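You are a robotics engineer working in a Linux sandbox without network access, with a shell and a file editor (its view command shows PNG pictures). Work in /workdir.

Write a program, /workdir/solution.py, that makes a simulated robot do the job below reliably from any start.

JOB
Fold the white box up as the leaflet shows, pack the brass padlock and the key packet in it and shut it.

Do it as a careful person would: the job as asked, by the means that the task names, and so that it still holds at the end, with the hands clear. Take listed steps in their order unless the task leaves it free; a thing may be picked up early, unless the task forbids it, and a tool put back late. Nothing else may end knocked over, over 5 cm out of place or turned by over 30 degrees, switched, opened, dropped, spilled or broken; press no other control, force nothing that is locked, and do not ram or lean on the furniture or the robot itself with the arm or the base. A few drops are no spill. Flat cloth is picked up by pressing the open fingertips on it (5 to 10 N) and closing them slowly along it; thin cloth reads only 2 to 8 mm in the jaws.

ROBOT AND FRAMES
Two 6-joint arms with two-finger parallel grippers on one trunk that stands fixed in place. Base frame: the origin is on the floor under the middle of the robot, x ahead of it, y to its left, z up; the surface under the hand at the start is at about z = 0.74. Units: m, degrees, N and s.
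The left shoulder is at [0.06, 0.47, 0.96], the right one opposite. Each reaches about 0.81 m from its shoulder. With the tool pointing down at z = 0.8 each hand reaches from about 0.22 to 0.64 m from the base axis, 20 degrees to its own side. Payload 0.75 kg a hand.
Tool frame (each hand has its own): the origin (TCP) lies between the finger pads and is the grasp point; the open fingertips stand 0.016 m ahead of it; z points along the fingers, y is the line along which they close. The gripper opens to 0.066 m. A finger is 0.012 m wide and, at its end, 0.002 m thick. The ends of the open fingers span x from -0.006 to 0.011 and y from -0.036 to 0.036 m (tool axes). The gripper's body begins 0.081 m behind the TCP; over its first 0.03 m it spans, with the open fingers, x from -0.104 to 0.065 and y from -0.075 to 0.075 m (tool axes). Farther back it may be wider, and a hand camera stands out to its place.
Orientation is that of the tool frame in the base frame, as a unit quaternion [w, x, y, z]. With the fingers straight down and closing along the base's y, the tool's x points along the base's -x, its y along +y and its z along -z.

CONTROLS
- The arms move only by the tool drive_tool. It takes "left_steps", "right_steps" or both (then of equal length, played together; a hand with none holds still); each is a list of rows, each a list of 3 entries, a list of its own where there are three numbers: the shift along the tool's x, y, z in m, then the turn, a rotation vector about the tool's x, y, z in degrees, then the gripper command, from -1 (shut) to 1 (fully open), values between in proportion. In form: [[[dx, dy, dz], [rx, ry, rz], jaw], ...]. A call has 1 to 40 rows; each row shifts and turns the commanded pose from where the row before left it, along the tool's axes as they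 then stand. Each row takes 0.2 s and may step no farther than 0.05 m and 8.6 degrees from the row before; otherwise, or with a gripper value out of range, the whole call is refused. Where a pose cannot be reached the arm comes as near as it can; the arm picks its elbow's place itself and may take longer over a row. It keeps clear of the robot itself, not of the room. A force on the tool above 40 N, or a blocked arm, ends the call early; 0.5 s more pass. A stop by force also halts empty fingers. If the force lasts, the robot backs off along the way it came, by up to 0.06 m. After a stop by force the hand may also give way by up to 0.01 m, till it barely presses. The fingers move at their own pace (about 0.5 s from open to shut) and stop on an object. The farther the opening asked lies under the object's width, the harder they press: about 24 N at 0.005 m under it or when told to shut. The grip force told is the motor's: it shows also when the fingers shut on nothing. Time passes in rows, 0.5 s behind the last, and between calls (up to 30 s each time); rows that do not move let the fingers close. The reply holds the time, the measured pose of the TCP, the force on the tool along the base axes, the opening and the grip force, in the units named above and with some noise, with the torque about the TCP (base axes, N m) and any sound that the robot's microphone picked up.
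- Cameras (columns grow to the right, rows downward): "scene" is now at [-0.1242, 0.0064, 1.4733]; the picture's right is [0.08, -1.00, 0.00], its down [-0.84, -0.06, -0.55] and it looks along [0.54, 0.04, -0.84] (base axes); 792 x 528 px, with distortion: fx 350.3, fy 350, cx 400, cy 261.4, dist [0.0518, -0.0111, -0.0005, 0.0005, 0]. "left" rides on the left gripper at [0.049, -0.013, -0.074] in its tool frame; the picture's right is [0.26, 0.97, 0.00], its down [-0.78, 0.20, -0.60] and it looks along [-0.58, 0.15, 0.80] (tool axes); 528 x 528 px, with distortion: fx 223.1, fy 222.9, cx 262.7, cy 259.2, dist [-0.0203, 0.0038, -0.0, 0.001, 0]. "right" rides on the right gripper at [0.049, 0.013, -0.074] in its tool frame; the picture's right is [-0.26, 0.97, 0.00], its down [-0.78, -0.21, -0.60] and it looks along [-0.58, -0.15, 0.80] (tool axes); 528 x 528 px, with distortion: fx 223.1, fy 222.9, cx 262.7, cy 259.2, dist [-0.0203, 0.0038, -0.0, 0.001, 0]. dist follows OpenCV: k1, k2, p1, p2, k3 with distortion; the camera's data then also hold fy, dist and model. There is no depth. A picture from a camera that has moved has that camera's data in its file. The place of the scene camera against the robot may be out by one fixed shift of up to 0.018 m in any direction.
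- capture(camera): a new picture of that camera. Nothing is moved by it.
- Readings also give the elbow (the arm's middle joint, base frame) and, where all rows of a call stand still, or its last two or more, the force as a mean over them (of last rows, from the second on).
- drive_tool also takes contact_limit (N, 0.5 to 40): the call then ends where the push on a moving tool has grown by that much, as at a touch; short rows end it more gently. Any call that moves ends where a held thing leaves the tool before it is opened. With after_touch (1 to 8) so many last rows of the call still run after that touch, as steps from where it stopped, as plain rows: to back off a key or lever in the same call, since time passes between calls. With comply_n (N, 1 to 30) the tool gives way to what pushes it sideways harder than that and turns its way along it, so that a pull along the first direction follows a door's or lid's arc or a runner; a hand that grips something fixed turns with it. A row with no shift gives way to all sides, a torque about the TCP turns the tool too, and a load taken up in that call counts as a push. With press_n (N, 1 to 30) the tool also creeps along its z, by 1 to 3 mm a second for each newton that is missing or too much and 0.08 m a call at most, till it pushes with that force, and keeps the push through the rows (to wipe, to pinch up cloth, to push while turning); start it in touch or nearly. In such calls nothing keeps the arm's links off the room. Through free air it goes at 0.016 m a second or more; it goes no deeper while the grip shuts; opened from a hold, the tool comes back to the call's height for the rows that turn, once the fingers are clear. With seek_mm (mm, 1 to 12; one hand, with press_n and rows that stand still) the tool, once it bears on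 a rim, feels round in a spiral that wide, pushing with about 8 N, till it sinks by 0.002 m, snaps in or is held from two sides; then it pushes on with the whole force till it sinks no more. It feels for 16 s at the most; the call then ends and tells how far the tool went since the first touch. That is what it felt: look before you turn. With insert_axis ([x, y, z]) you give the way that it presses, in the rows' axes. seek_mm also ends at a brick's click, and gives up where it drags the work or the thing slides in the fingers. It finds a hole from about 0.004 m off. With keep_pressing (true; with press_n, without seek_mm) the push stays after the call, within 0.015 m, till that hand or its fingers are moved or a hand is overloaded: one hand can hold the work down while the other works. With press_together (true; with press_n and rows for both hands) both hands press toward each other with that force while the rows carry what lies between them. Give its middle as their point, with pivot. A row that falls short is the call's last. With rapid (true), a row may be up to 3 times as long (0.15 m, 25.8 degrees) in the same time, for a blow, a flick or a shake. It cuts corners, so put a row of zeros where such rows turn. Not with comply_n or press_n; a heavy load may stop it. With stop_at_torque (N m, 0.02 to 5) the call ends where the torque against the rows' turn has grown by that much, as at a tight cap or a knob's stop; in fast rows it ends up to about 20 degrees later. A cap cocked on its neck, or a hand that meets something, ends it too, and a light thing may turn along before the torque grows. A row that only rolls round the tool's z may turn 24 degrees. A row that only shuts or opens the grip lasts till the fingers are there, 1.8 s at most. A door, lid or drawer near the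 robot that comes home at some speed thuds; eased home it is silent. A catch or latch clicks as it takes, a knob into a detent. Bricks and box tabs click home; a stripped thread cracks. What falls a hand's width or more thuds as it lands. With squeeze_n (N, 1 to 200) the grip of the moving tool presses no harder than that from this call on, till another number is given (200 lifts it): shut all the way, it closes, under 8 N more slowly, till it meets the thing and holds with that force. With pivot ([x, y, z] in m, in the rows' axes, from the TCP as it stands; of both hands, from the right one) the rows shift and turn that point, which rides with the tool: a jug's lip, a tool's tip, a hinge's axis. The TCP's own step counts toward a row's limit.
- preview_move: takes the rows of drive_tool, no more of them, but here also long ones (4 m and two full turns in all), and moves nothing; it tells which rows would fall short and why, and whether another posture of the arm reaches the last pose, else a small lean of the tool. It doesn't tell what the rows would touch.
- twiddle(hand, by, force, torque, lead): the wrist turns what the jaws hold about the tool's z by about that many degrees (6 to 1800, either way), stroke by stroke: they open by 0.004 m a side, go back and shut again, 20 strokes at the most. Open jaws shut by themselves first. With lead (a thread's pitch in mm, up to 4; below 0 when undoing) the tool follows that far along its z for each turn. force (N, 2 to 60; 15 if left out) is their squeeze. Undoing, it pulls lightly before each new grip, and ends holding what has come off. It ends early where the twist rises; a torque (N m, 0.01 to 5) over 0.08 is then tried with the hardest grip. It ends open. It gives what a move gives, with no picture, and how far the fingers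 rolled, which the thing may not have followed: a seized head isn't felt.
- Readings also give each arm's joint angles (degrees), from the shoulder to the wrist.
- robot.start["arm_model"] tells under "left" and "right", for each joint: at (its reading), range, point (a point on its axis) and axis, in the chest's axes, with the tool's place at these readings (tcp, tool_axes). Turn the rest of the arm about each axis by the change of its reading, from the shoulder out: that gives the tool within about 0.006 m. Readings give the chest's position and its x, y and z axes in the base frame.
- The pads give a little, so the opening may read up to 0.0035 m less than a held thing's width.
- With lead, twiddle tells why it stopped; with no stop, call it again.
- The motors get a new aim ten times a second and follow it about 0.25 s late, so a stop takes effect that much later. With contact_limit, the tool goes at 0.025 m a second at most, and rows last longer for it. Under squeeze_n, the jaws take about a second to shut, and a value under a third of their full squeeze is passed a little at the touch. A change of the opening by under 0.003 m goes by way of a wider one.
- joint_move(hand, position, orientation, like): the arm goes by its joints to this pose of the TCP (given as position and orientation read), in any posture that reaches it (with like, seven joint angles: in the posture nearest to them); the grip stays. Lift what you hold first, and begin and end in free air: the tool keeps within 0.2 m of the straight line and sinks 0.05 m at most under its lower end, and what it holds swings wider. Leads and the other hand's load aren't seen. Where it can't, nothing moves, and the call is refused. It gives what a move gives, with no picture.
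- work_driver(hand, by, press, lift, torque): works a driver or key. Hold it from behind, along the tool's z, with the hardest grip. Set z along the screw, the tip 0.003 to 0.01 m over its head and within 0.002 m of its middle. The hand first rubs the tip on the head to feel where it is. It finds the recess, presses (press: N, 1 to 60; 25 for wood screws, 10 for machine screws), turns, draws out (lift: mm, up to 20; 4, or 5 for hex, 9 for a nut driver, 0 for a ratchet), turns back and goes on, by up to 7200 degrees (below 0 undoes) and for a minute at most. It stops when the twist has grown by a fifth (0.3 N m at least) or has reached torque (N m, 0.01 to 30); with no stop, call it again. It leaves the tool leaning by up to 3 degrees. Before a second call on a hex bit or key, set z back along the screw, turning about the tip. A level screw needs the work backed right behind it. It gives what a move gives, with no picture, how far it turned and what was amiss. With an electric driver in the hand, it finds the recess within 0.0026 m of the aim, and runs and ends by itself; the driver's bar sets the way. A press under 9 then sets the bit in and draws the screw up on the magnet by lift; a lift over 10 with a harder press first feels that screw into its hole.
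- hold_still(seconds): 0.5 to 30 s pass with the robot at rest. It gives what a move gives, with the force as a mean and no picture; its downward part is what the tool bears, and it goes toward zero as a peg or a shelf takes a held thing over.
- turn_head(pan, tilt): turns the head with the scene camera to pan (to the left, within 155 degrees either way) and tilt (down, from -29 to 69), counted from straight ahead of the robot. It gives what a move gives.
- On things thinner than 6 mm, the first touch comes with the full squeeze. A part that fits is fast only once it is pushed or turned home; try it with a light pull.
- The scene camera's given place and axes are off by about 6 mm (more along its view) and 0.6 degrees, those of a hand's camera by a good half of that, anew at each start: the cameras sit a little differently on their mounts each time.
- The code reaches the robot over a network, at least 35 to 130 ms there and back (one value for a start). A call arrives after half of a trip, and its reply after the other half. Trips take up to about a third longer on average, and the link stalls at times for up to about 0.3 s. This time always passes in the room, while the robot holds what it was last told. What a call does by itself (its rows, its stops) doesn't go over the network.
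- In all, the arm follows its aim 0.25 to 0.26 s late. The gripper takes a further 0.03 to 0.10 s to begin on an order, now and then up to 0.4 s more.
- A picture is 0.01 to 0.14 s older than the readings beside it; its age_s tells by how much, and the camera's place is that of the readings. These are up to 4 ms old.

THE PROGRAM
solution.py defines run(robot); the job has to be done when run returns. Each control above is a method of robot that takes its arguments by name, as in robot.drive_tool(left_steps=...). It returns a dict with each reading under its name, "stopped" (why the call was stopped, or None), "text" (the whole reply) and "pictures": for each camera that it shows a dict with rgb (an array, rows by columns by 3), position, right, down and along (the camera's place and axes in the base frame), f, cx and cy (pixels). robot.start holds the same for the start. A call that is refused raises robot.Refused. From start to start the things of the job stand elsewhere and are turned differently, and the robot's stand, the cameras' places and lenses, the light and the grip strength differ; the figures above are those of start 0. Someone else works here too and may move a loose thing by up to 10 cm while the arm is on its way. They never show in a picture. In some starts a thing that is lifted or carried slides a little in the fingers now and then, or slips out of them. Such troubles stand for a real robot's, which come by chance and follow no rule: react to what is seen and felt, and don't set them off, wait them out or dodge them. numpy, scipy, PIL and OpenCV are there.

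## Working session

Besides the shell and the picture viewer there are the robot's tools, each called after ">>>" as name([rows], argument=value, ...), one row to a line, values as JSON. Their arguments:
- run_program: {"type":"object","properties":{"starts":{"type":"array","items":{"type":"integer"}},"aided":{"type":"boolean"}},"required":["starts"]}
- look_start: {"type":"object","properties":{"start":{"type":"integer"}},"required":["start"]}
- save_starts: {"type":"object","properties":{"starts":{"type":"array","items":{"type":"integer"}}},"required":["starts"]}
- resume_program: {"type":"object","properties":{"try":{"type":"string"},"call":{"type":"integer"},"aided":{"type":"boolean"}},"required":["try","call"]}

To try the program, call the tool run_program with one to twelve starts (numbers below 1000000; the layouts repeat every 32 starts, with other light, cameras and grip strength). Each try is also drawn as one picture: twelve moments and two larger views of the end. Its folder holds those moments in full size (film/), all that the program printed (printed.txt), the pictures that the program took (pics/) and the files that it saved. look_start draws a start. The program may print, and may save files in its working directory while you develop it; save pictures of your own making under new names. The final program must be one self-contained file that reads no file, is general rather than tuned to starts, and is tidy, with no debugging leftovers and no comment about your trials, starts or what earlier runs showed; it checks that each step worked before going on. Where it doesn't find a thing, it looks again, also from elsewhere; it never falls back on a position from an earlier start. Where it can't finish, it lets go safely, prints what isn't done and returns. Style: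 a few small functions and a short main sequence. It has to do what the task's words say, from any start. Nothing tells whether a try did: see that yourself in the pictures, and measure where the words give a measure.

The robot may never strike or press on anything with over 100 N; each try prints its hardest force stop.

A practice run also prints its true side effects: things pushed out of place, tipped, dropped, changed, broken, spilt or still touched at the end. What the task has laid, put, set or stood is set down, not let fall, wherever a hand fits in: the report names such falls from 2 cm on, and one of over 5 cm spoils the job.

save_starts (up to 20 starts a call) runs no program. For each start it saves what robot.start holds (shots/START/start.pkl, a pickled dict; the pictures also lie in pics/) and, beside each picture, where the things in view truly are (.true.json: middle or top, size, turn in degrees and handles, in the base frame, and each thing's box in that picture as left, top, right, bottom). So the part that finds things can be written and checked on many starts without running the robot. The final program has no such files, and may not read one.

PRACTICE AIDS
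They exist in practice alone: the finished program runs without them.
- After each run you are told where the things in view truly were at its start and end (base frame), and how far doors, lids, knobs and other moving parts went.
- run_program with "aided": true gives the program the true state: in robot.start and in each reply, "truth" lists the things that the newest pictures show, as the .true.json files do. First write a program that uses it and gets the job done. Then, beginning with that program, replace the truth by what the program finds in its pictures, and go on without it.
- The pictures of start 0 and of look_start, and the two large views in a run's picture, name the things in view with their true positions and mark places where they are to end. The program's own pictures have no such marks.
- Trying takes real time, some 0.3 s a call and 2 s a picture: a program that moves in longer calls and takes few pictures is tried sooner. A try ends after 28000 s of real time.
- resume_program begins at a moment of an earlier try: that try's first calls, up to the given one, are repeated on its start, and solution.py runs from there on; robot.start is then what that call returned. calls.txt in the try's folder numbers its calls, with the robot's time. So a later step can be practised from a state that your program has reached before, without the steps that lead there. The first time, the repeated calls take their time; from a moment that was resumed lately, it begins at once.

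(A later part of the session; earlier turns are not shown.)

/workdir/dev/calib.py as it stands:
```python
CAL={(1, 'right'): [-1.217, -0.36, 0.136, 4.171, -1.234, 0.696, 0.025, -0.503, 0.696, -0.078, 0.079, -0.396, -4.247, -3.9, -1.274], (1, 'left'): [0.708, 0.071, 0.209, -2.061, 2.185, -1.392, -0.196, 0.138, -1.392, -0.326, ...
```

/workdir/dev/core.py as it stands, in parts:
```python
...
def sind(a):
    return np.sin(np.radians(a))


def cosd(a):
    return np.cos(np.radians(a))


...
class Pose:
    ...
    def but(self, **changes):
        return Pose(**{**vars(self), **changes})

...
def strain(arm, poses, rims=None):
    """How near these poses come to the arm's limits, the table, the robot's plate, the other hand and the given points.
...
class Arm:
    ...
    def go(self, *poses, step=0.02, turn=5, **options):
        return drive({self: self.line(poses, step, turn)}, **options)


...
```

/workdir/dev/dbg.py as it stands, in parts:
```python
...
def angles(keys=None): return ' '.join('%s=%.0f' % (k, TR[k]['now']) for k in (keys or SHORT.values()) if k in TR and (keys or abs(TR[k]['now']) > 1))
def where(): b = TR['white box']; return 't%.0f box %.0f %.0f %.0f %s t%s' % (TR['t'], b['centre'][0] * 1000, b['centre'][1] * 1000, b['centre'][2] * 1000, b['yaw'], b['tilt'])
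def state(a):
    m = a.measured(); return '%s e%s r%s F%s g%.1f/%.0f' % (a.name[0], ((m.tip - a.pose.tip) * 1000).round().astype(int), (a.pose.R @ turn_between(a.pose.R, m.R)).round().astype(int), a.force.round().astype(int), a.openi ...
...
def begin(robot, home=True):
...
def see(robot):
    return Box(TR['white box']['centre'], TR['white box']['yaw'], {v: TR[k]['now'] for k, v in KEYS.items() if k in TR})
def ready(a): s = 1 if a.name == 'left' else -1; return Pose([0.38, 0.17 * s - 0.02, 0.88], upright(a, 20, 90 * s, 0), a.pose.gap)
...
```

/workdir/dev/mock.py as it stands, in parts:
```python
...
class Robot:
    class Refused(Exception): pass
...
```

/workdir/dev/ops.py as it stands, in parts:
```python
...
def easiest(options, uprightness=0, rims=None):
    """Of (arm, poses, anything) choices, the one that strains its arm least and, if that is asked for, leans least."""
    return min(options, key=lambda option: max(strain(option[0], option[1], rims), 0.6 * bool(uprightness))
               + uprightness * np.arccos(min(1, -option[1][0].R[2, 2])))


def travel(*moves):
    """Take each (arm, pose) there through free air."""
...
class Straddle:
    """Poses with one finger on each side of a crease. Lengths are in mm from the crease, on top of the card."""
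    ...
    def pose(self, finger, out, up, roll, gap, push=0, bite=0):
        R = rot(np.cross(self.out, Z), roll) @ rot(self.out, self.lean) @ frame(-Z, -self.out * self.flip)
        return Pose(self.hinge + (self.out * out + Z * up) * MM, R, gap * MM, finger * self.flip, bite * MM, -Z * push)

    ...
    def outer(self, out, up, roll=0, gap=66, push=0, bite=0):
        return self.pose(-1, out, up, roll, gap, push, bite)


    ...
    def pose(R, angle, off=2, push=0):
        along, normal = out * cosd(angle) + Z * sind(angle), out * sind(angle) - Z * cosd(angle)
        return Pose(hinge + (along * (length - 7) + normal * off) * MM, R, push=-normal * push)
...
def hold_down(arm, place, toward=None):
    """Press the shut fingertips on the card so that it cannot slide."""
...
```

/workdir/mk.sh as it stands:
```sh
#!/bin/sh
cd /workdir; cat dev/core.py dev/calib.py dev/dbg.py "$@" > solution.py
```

```bash
cd /workdir; for s in 1 27; do grep -B100 -m1 "^roll" runs/045_start$s/printed.txt | cut -c1-150; done; ls runs/045_start27/film
```

```text
  ! 67.8 stopped in row 3 (right hand): the held thing left the tool; the commanded pose is now the measured one
['R'] 57/10 >42(46) 59/10 >56(67) 59/9 >70(84) 48/6 >124(131) R=67
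  press 142 52 t85 box 428 -63 741 174.0 t0 R=140 r e[ 4 -6  4] r[0 0 0] F[-16 -16  14] g0.2/16
  press 145 53  R=143 r e[ 6 -6  3] r[0 0 0] F[-13 -10  15] g0.2/16
  press 147 52  R=146 r e[ 7 -6  1] r[0 0 0] F[-11  -5  15] g0.2/16
  press 149 53 t87 box 428 -63 741 175.0 t0 R=147 r e[ 8 -7  0] r[ 0 -1  0] F[-8  3 15] g0.2/16
  press 151 53  R=149 r e[ 9 -7 -2] r[ 0 -1  0] F[-14  -2  17] g0.2/16
  press 153 53  R=151 r e[10 -7 -3] r[ 0 -1  0] F[-13   0  17] g0.2/16
  press 155 53 t89 box 429 -63 741 175.0 t0 R=152 r e[11 -7 -5] r[ 0 -1  0] F[-16   1  20] g0.2/16
  held t94 box 429 -63 742 175.0 t0 R=88 r e[11 -7 -5] r[ 0 -1  0] F[-16   1  20] g0.2/16
t98 box 426 -60 742 175.0 t0 R=77 rf=-21 rb=-21
['L'] 58/10 >0(0) 54/9 >0(0) 52/8 >2(0) 49/7 >2(0) 48/4 >1(0) 48/5 >2(0) 48/4 >1(0) 48/3 47/4 >2(0) L=2
  press 158 59 t200 box 384 -22 741 176.0 t0 L=2 r e[-18   4  -6] r[-1  1  1] F[ 6  7 -2] g0.3/16
  held  L=2 r e[-18   4  -6] r[-1  1  1] F[ 6  7 -2] g0.3/16
t208 box 383 -20 742 177.0 t0 R=88 L=2 rf=-20 rb=-20
t280 box 386 -23 741 177.0 t0 R=89 L=2 rf=79 rb=79
arc 0 1 0.52
  tipped 0.59 t291 box 387 -21 761 178.0 t7 R=88 L=2 rf=79 rb=79 B=3 lid=2 r e[1 1 3] r[0 0 0] F[ 6 10 -7] g1.9/21
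  under  F=0 l e[ 1  1 -1] r[0 0 0] F[-6  5  5] g65.9/0
  held t299 box 386 -25 741 177.0 t0 F=5 T=2 I=2 B=0 lid=-0 r e[ 0 -1  0] r[0 0 0] F[ 1  1 18] g0.2/17
  up  R=86 F=35 T=8 I=7 l e[ 3  6 -3] r[0 0 0] F[ 2  1 -9] g66.1/1
  upright  R=82 rf=88 F=80 T=4 I=2 l e[ 5  6 -1] r[0 0 1] F[-7 10  3] g66.1/0
  free  rf=79 F=37 T=1 l e[-1  0  0] r[0 0 0] F[ 9 -5 -9] g65.7/0
roll -10 -1 1.09
['R'] 63/8 >43(46) 62/9 >61(67) 59/9 >131(122) R=64
  press 141 49 t71 box 406 -38 741 -168.0 t0 R=139 r e[ 3 -4  3] r[-1  0  0] F[-13 -14  10] g0.3/24
  press 144 49  R=142 r e[ 4 -3  1] r[-1  0  0] F[-14 -13  11] g0.3/25
  press 146 50 t72 box 407 -37 741 -168.0 t0 R=144 r e[ 6 -3  0] r[ 0 -1  0] F[-5  1 12] g0.3/25
  press 148 50  R=146 r e[ 7 -3 -1] r[ 0 -1  0] F[-12  -6  14] g0.3/26
  press 150 50  R=147 r e[ 8 -3 -2] r[ 0 -1  0] F[-11  -2  15] g0.3/25
  press 152 50  R=149 r e[ 9 -3 -4] r[ 0 -1  0] F[-15  -6  17] g0.3/25
  press 153 50  R=150 r e[10 -3 -5] r[ 0 -1  0] F[-15  -3  17] g0.3/26
  press 155 51 t76 box 408 -37 741 -168.0 t0 R=152 r e[11 -2 -6] r[ 0 -1  1] F[-14  -1  17] g0.3/25
  held t81 box 411 -37 741 -167.0 t0 R=91 r e[11 -2 -6] r[ 0 -1  1] F[-14  -1  17] g0.3/25
t85 box 408 -34 742 -167.0 t0 R=79 rf=-28 rb=-26
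  ! 144.8 stopped in row 13 (right hand): the held thing left the tool; the commanded pose is now the measured one
['L'] 61/9 >4(0) 57/9 >44(46) 53/8 >57(67) 50/7 >69(84) 46/2 >101(0) 50/3 >122(131) L=63
  press 138 50 t178 box 379 -19 741 175.0 t0 L=138 r e[0 1 5] r[0 0 0] F[13  8  0] g0.0/26
  press 141 51  L=140 r e[-2  0  4] r[0 0 0] F[14  7  5] g0.0/26
  press 143 51  L=142 r e[-4  0  3] r[0 0 1] F[14  6  7] g0.0/26
  press 172 91  L=83 r e[-53  17 -12] r[-2  3  6] F[-1  2  3] g0.0/26
  held  L=76 r e[-53  17 -12] r[-2  3  6] F[-1  2  3] g0.0/26
t189 box 377 -16 742 176.0 t0 R=90 L=76 rf=-27 lf=1 rb=-25 lb=1
t260 box 382 -18 742 175.0 t0 R=90 L=77 rf=80 lf=78 rb=79 lb=77
arc 0 1 0.48
  tipped 0.50 t270 box 384 -16 761 175.0 t7 R=90 L=88 rf=80 lf=78 rb=79 lb=77 B=3 lid=2 r e[ 1 -1 -2] r[0 0 0] F[12  9 -7] g1.7/33
  under  F=0 l e[ 2  1 -1] r[0 0 0] F[-3  2  2] g66.3/0
  held t278 box 384 -14 741 174.0 t0 L=77 F=7 T=3 I=3 B=0 lid=-0 r e[-2  3  0] r[0 0 1] F[-1  0 21] g0.2/26
  up  R=86 rf=82 F=41 T=8 I=6 l e[0 4 1] r[0 0 0] F[ 5  0 -9] g66.3/0
  upright  R=84 L=74 rf=89 lf=88 F=86 T=4 I=2 l e[4 6 0] r[0 0 0] F[-6  8  4] g66.3/0
  free  rf=80 lf=78 F=40 T=1 l e[0 0 0] r[0 0 0] F[ 8 -5 -7] g66.3/0
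roll -10 -1 0.98
00_0s.png
01_16s.png
02_41s.png
03_60s.png
04_81s.png
05_106s.png
06_124s.png
07_157s.png
08_185s.png
09_220s.png
10_276s.png
11_310s.png
```

View /workdir/runs/045_start27/film.png

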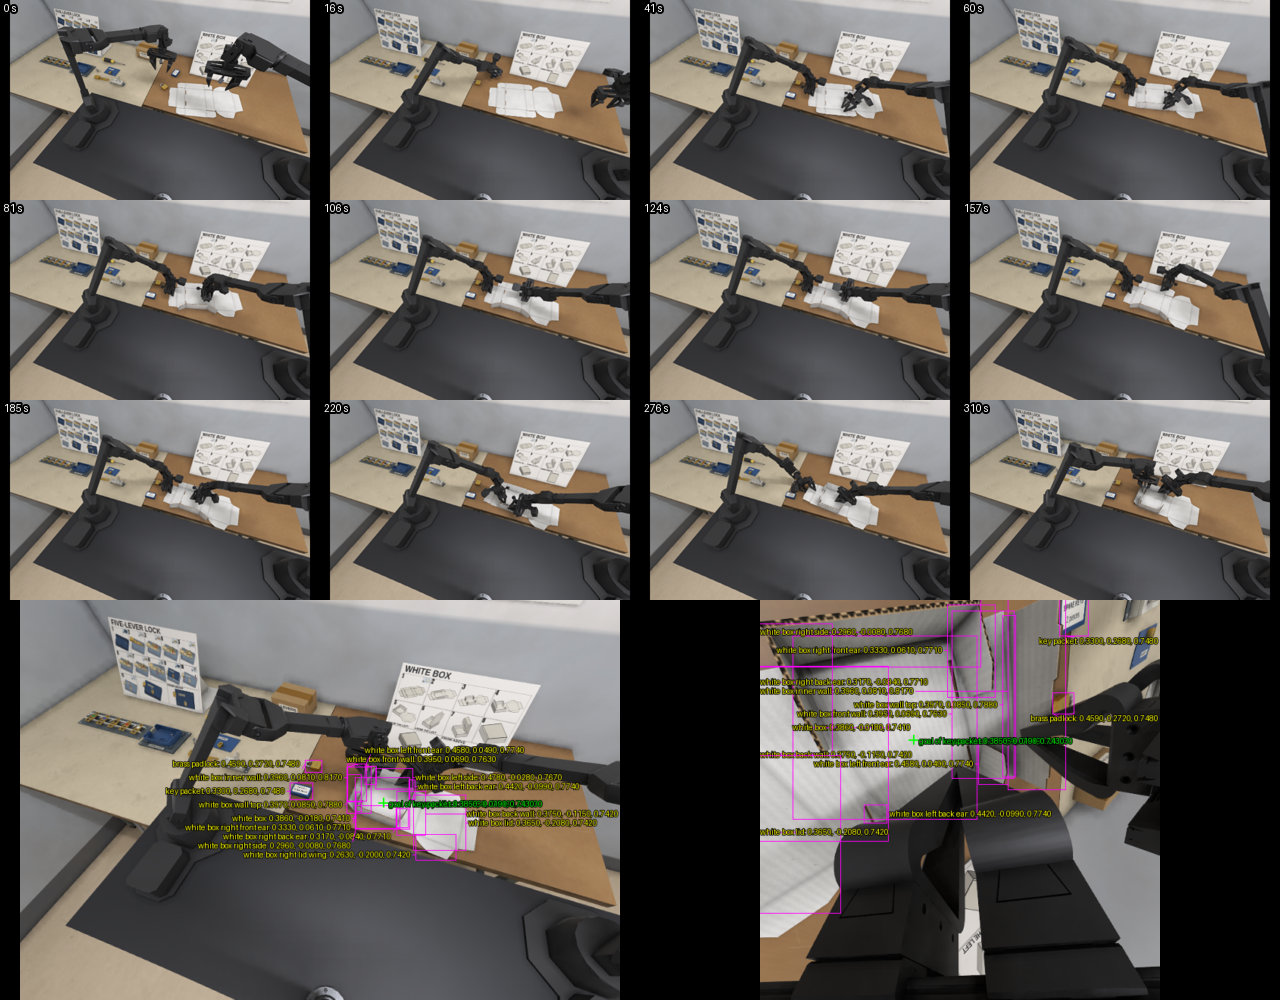

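```bash
cd /workdir
cat > dev/g1.py <<'EOF'
def trial(robot, arm, side, P, roll, down, key, y=30):
    box = see(robot); L = 53
    _, poses, at = easiest(((arm, [at.outer(L + 8, -3, roll), at.outer(20, 45, roll)], at) for at in
                            (Straddle(box(86.5 * side, y, 3), box.x * side, flip, lean) for flip in (1, -1) for lean in range(-40, 41, 5))), 0.3)
    out = at.out
    def p(a): return at.outer(L * cosd(a), L * sind(a) - 3, roll).but(push=-(out * cosd(a) + Z * sind(a)) * P + (Z * cosd(a) - out * sind(a)) * min(a / 4, 3))
    if arm.pose.tip[2] > 0.8 or arm.adrift: travel((arm, at.outer(L + 8, 8, roll))); print('lean', at.lean, '%.2f' % strain(arm, poses))
    arm.go(at.outer(L + 8, 8, roll), at.outer(L + 8, -3, roll), at.outer(L + 8, -3, roll, push=down), at.outer(L, -3, roll, push=down).but(push=-Z * down - out * 4),
           at.outer(L, -3, roll).but(push=-Z * down - out * (P + 3)), step=0.008)
    s1 = state(arm)
    arm.go(p(6), p(13))
    print(P, roll, down, angles([key]), s1[2:-8], '|', state(arm)[2:-8], where()[-22:])
    arm.go(at.outer(L + 8, 12, roll))
def main(robot):
    robot, L, R = begin(robot)
    for side, key in ((1, 'R'), (-1, 'L')):
        hold_down(L, see(robot)(-40 * side, -30, 3))
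        for P, roll, down in ((8, -6, 4), (12, -6, 4), (16, -6, 4), (12, -12, 4), (12, -6, 8), (12, -12, 8)):
            trial(robot, R, side, P, roll, down, key)
        travel((L, ready(L)), (R, ready(R)))
EOF
./mk.sh dev/ops.py dev/g1.py; python3 dev/mock.py 1 v | grep -E "lean|ok|Err"
```

```text
lean -15 0.76
lean 35 0.57
ok rows 276
```

>>> run_program(starts=[1,27], aided=true)

```text
start 1: the program crashed; ended at 89 s after 51 calls; force stops 1, the hardest at 40 N; side effects: pk box is still touched; picture: runs/046_start1/film.png
truly, at the start (base frame, m): white box middle [0.422, -0.065, 0.741], turned 173.0 degrees; brass padlock middle [0.492, 0.198, 0.748], turned 16.0 degrees; white box inside top [0.422, -0.066, 0.743], turned 173.0 degrees; key packet middle [0.41, 0.216, 0.748], turned 3.0 degrees; white box right side middle [0.31, -0.051, 0.741], turned to -0.0 degrees (shut 90.0, open 0.0); white box inner wall middle [0.441, 0.092, 0.741], turned to -0.0 degrees (shut 90.0, open 0.0); white box right back ear middle [0.298, -0.148, 0.741], turned to 0.0 degrees (shut 90.0, open 0.0); white box right front ear middle [0.322, 0.046, 0.741], turned to -0.0 degrees (shut 90.0, open 0.0); white box back wall middle [0.41, -0.162, 0.741], turned to -0.0 degrees (shut 90.0, open 0.0); white box wall top middle [0.438, 0.063, 0.741], turned to -0.0 degrees (shut 90.0, open 0.0); white box front wall middle [0.434, 0.033, 0.741], turned to -0.0 degrees (shut 90.0, open 0.0); white box right lid wing middle [0.298, -0.245, 0.741], turned to 0.0 degrees (shut 90.0, open 0.0); white box left side middle [0.535, -0.078, 0.741], turned to -0.0 degrees (shut 90.0, open 0.0); white box lid middle [0.399, -0.254, 0.741], turned to 0.0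 degrees (shut 90.0, open 0.0); white box left back ear middle [0.523, -0.175, 0.741], turned to 0.0 degrees (shut 90.0, open 0.0); white box left front ear middle [0.546, 0.019, 0.741], turned to -0.0 degrees (shut 90.0, open 0.0)
truly, at the end (base frame, m): white box middle [0.416, -0.072, 0.741], turned 169.0 degrees; brass padlock middle [0.492, 0.198, 0.748], turned 16.0 degrees; white box inside top [0.416, -0.073, 0.743], turned 169.0 degrees; key packet middle [0.41, 0.216, 0.748], turned 3.0 degrees; white box left back ear middle [0.509, -0.188, 0.742], turned to 0.5 degrees (shut 90.0, open 0.0); white box left side middle [0.528, -0.093, 0.741], turned to 0.0 degrees (shut 90.0, open 0.0); white box right side middle [0.305, -0.051, 0.742], turned to 0.1 degrees (shut 90.0, open 0.0); white box front wall middle [0.434, 0.025, 0.742], turned to 0.0 degrees (shut 90.0, open 0.0); white box right front ear middle [0.323, 0.045, 0.742], turned to 0.0 degrees (shut 90.0, open 0.0); white box wall top middle [0.44, 0.054, 0.742], turned to -0.0 degrees (shut 90.0, open 0.0); white box inner wall middle [0.445, 0.083, 0.742], turned to -0.0 degrees (shut 90.0, open 0.0); white box left lid wing middle [0.481, -0.282, 0.742], turned to 0.1 degrees (shut 90.0, open 0.0); white box back wall middle [0.398, -0.168, 0.741], turned to 0.0 degrees (shut 90.0, open 0.0); white box right back ear middle [0.287, -0.147, 0.742], turned to 0.2 degrees (shut 90.0, open 0.0); leaflet middle [0.684, -0.22, 0.873], turned -101.0 degrees; white box left front ear middle [0.545, 0.003, 0.742], turned to 0.1 degrees (shut 90.0, open 0.0)
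truly, parts that move: white box right side turns from 90 (shut) to 0 (open) degrees: -0 at the start, -0 to 12.7 on the way, 0.1 at the end; white box inner wall turns from 90 (shut) to 0 (open) degrees: -0 at the start, -0 to -0 on the way, -0 at the end; white box right back ear turns from 90 (shut) to 0 (open) degrees: 0 at the start, 0 to 0.2 on the way, 0.2 at the end; white box right front ear turns from 90 (shut) to 0 (open) degrees: -0 at the start, -0 to -0 on the way, 0 at the end; white box back wall turns from 90 (shut) to 0 (open) degrees: -0 at the start, -0 to 0.1 on the way, 0 at the end; white box wall top turns from 90 (shut) to 0 (open) degrees: -0 at the start, -0 to -0 on the way, -0 at the end; white box front wall turns from 90 (shut) to 0 (open) degrees: -0 at the start, -0 to 0.4 on the way, 0 at the end; white box right lid wing turns from 90 (shut) to 0 (open) degrees: 0 at the start, 0 to 0 on the way, 0 at the end
7  5 -9] x 430 -61 741 178.0 t0
16 -6 4 L=9 e[-1 -5  2] r[0 0 0] F[29  3 -4] | e[-2 -7 -2] r[0 1 0] F[28  2 -7] x 427 -62 741 177.0 t0
12 -12 4 L=12 e[-1 -5  2] r[0 0 0] F[23  4 -4] | e[-1 -7  1] r[0 0 0] F[27  5 -8] x 425 -64 741 176.0 t0
  ! 84.3 right hand out of reach, approached as far as the arm can: row 20 (row 20: joint 6 at its end (1 is at the shoulder); short by 0.002 m and 5.0 degrees)
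  ! 85.1 right hand out of reach, approached as far as the arm can: row 1 (row 1: joint 6 at its end (1 is at the shoulder); short by 0.02 m and 3.0 degrees)
12 -6 8 L=0 e[0 0 0] r[0 0 0] F[21  4  3] | e[0 0 0] r[0 0 0] F[22  4  2] x 419 -69 741 171.0 t0
  ! 85.9 right hand out of reach, approached as far as the arm can: row 1 (row 1: joint 6 at its end (1 is at the shoulder); short by 0.019 m and 3.0 degrees)
  ! 86.8 right hand out of reach, approached as far as the arm can: row 1 (row 1: joint 6 at its end (1 is at the shoulder); short by 0.027 m and 1.0 degrees)
  ! 88.5 stopped (right hand): the force on the tool passed its limit at 40 N (the readings are from after the stop); the commanded pose is now the measured one
Traceback (most recent call last):
  File "solution.py", line 324, in run
    try: main(robot)
         ~~~~^^^^^^^
  File "solution.py", line 712, in main
    trial(robot, R, side, P, roll, down, key)
    ~~~~~^^^^^^^^^^^^^^^^^^^^^^^^^^^^^^^^^^^^
  File "solution.py", line 700, in trial
    if arm.pose.tip[2] > 0.8 or arm.adrift: travel((arm, at.outer(L + 8, 8, roll))); print('lean', at.lean, '%.2f' % strain(arm, poses))
                                            ~~~~~~^^^^^^^^^^^^^^^^^^^^^^^^^^^^^^^^^
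  File "solution.py", line 414, in travel
    if not drive(plans):
           ~~~~~^^^^^^^
  File "solution.py", line 309, in drive
    ok = _drive(plans, **kw)
  File "solution.py", line 261, in drive
    reply = robot.drive_tool(**steps, **options, **({'rapid': True} if rapid else {}))
  File "solution.py", line 283, in call
    r = getattr(s.robot, k)(**kw); s.note(r); s.last = r
Refused: row 1 steps farther than a row can; nothing moved

start 27: the program ran to its end; ended at 10 s after 6 calls; force stops 1, the hardest at 40 N; side effects: pk box is still touched; picture: runs/046_start27/film.png
truly, at the start (base frame, m): white box middle [0.407, -0.038, 0.741], turned -168.0 degrees; brass padlock middle [0.44, 0.208, 0.748], turned -31.0 degrees; white box inside top [0.407, -0.039, 0.743], turned -168.0 degrees; key packet middle [0.602, 0.157, 0.748], turned -13.0 degrees; white box inner wall middle [0.374, 0.117, 0.741], turned to -0.0 degrees (shut 90.0, open 0.0); white box wall top middle [0.38, 0.088, 0.741], turned to -0.0 degrees (shut 90.0, open 0.0); white box front wall middle [0.386, 0.059, 0.741], turned to -0.0 degrees (shut 90.0, open 0.0); white box left front ear middle [0.497, 0.081, 0.741], turned to -0.0 degrees (shut 90.0, open 0.0); white box right front ear middle [0.276, 0.034, 0.741], turned to -0.0 degrees (shut 90.0, open 0.0); white box right side middle [0.296, -0.061, 0.741], turned to -0.0 degrees (shut 90.0, open 0.0); white box right back ear middle [0.316, -0.157, 0.741], turned to 0.0 degrees (shut 90.0, open 0.0); white box back wall middle [0.427, -0.134, 0.741], turned to -0.0 degrees (shut 90.0, open 0.0); white box left side middle [0.517, -0.014, 0.741], turned to -0.0 degrees (shut 90.0, open 0.0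); white box right lid wing middle [0.347, -0.249, 0.741], turned to 0.0 degrees (shut 90.0, open 0.0); lever key middle [0.366, 0.527, 0.781], turned -90.0 degrees; white box lid middle [0.447, -0.225, 0.741], turned to 0.0 degrees (shut 90.0, open 0.0)
truly, at the end (base frame, m): white box middle [0.413, -0.032, 0.741], turned -168.0 degrees; brass padlock middle [0.44, 0.208, 0.748], turned -31.0 degrees; white box inside top [0.414, -0.034, 0.743], turned -168.0 degrees; key packet middle [0.602, 0.157, 0.748], turned -13.0 degrees; white box front wall middle [0.393, 0.064, 0.742], turned to 0.1 degrees (shut 90.0, open 0.0); white box left side middle [0.524, -0.009, 0.742], turned to 0.5 degrees (shut 90.0, open 0.0); white box wall top middle [0.387, 0.094, 0.742], turned to -0.0 degrees (shut 90.0, open 0.0); white box left front ear middle [0.504, 0.087, 0.742], turned to 0.1 degrees (shut 90.0, open 0.0); white box right back ear middle [0.322, -0.15, 0.742], turned to 0.4 degrees (shut 90.0, open 0.0); white box back wall middle [0.433, -0.128, 0.741], turned to 0.0 degrees (shut 90.0, open 0.0); white box right side middle [0.302, -0.055, 0.742], turned to 0.2 degrees (shut 90.0, open 0.0); white box inner wall middle [0.381, 0.122, 0.742], turned to -0.0 degrees (shut 90.0, open 0.0); white box left back ear middle [0.544, -0.105, 0.742], turned to 0.5 degrees (shut 90.0, open 0.0); white box right front ear middle [0.283, 0.041, 0.742], turned to 0.1 degrees (shut 90.0, open 0.0); white box right lid wing middle [0.353, -0.243, 0.742], turned to -0.0 degrees (shut 90.0, open 0.0); white box lid middle [0.452, -0.219, 0.742], turned to -0.0 degrees (shut 90.0, open 0.0)
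truly, parts that move: white box inner wall turns from 90 (shut) to 0 (open) degrees: -0 at the start, -0 to -0 on the way, -0 at the end; white box wall top turns from 90 (shut) to 0 (open) degrees: -0 at the start, -0 to -0 on the way, -0 at the end; white box front wall turns from 90 (shut) to 0 (open) degrees: -0 at the start, -0 to 0.1 on the way, 0.1 at the end; white box left front ear turns from 90 (shut) to 0 (open) degrees: -0 at the start, -0 to 0.1 on the way, 0.1 at the end; white box right front ear turns from 90 (shut) to 0 (open) degrees: -0 at the start, -0 to 0.1 on the way, 0.1 at the end; white box right side turns from 90 (shut) to 0 (open) degrees: -0 at the start, -0 to 0.2 on the way, 0.2 at the end; white box right back ear turns from 90 (shut) to 0 (open) degrees: 0 at the start, 0 to 0.4 on the way, 0.4 at the end; white box back wall turns from 90 (shut) to 0 (open) degrees: -0 at the start, -0 to -0 on the way, 0 at the end
  ! 10.5 stopped in row 10 (right hand): the force on the tool passed its limit at 40 N (the readings are from after the stop) (hand on the other arm); the commanded pose is now t
TROUBLE a hand met something on its way t10 box 413 -32 741 -168.0 t0
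```

```bash
cd /workdir && ls runs | tail -5 && cat runs/046_start1/printed.txt
```

```text
044_start27
045_start1
045_start27
046_start1
046_start27
lean -15 0.76
8 -6 4 R=13 e[ 2 -1  0] r[0 0 0] F[-15  -8   6] | e[ 1 -1 -1] r[0 0 0] F[ -8   2 -10] x 423 -65 741 173.0 t0
12 -6 4 R=11 e[ 2 -2  0] r[0 0 0] F[-19  -8  11] | e[ 6 -3 -2] r[ 0 -1  0] F[ -7   4 -10] x 429 -63 741 175.0 t0
  ! 22.7 right hand out of reach, approached as far as the arm can: row 11 (row 11: joint 6 at its end (1 is at the shoulder); short by 0.004 m and 5.0 degrees)
  ! 23.7 right hand out of reach, approached as far as the arm can: row 2 (row 2: joint 6 at its end (1 is at the shoulder); short by 0.004 m and 5.0 degrees)
16 -6 4 R=0 e[0 0 0] r[0 0 0] F[-1 -1  1] | e[0 0 0] r[0 0 0] F[-5 -5  1] x 430 -63 741 175.0 t0
  ! 24.5 right hand out of reach, approached as far as the arm can: row 1 (row 1: joint 6 at its end (1 is at the shoulder); short by 0.005 m and 3.0 degrees)
  ! 25.3 right hand out of reach, approached as far as the arm can: row 1 (row 1: joint 6 at its end (1 is at the shoulder); short by 0.024 m and 1.0 degrees)
lean -15 0.72
12 -12 4 R=10 e[ 1 -2  0] r[-1  0  0] F[-18  -6  12] | e[ 3 -3 -3] r[-1  0  0] F[ -9   2 -10] x 433 -62 741 176.0 t0
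12 -6 8 R=11 e[ 2 -1  0] r[0 0 0] F[-18  -5  14] | e[ 4 -4 -2] r[-1  0  0] F[-11  -1  -9] x 436 -61 741 178.0 t0
12 -12 8 R=12 e[ 2 -2  0] r[-1  0  0] F[-15  -2  11] | e[ 3 -4 -1] r[-1  0  0] F[-11  -1 -10] x 439 -61 741 179.0 t0
lean 40 0.89
8 -6 4 L=10 e[-2 -4  1] r[0 0 0] F[27  8 -5] | e[-2 -6 -2] r[0 1 0] F[ 25   7 -10] x 432 -59 741 179.0 t0
12 -6 4 L=10 e[-2 -6  2] r[-1  0  1] F[27  4 -4] | e[-3 -7 -2] r[-1  1  0] F[27  5 -9] x 430 -61 741 178.0 t0
16 -6 4 L=9 e[-1 -5  2] r[0 0 0] F[29  3 -4] | e[-2 -7 -2] r[0 1 0] F[28  2 -7] x 427 -62 741 177.0 t0
12 -12 4 L=12 e[-1 -5  2] r[0 0 0] F[23  4 -4] | e[-1 -7  1] r[0 0 0] F[27  5 -8] x 425 -64 741 176.0 t0
  ! 84.3 right hand out of reach, approached as far as the arm can: row 20 (row 20: joint 6 at its end (1 is at the shoulder); short by 0.002 m and 5.0 degrees)
  ! 85.1 right hand out of reach, approached as far as the arm can: row 1 (row 1: joint 6 at its end (1 is at the shoulder); short by 0.02 m and 3.0 degrees)
12 -6 8 L=0 e[0 0 0] r[0 0 0] F[21  4  3] | e[0 0 0] r[0 0 0] F[22  4  2] x 419 -69 741 171.0 t0
  ! 85.9 right hand out of reach, approached as far as the arm can: row 1 (row 1: joint 6 at its end (1 is at the shoulder); short by 0.019 m and 3.0 degrees)
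  ! 86.8 right hand out of reach, approached as far as the arm can: row 1 (row 1: joint 6 at its end (1 is at the shoulder); short by 0.027 m and 1.0 degrees)
  ! 88.5 stopped (right hand): the force on the tool passed its limit at 40 N (the readings are from after the stop); the commanded pose is now the measured one
Traceback (most recent call last):
  File "solution.py", line 324, in run
    try: main(robot)
         ~~~~^^^^^^^
  File "solution.py", line 712, in main
    trial(robot, R, side, P, roll, down, key)
    ~~~~~^^^^^^^^^^^^^^^^^^^^^^^^^^^^^^^^^^^^
  File "solution.py", line 700, in trial
    if arm.pose.tip[2] > 0.8 or arm.adrift: travel((arm, at.outer(L + 8, 8, roll))); print('lean', at.lean, '%.2f' % strain(arm, poses))
                                            ~~~~~~^^^^^^^^^^^^^^^^^^^^^^^^^^^^^^^^^
  File "solution.py", line 414, in travel
    if not drive(plans):
           ~~~~~^^^^^^^
  File "solution.py", line 309, in drive
    ok = _drive(plans, **kw)
  File "solution.py", line 261, in drive
    reply = robot.drive_tool(**steps, **options, **({'rapid': True} if rapid else {}))
  File "solution.py", line 283, in call
    r = getattr(s.robot, k)(**kw); s.note(r); s.last = r
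Refused: row 1 steps farther than a row can; nothing moved
```

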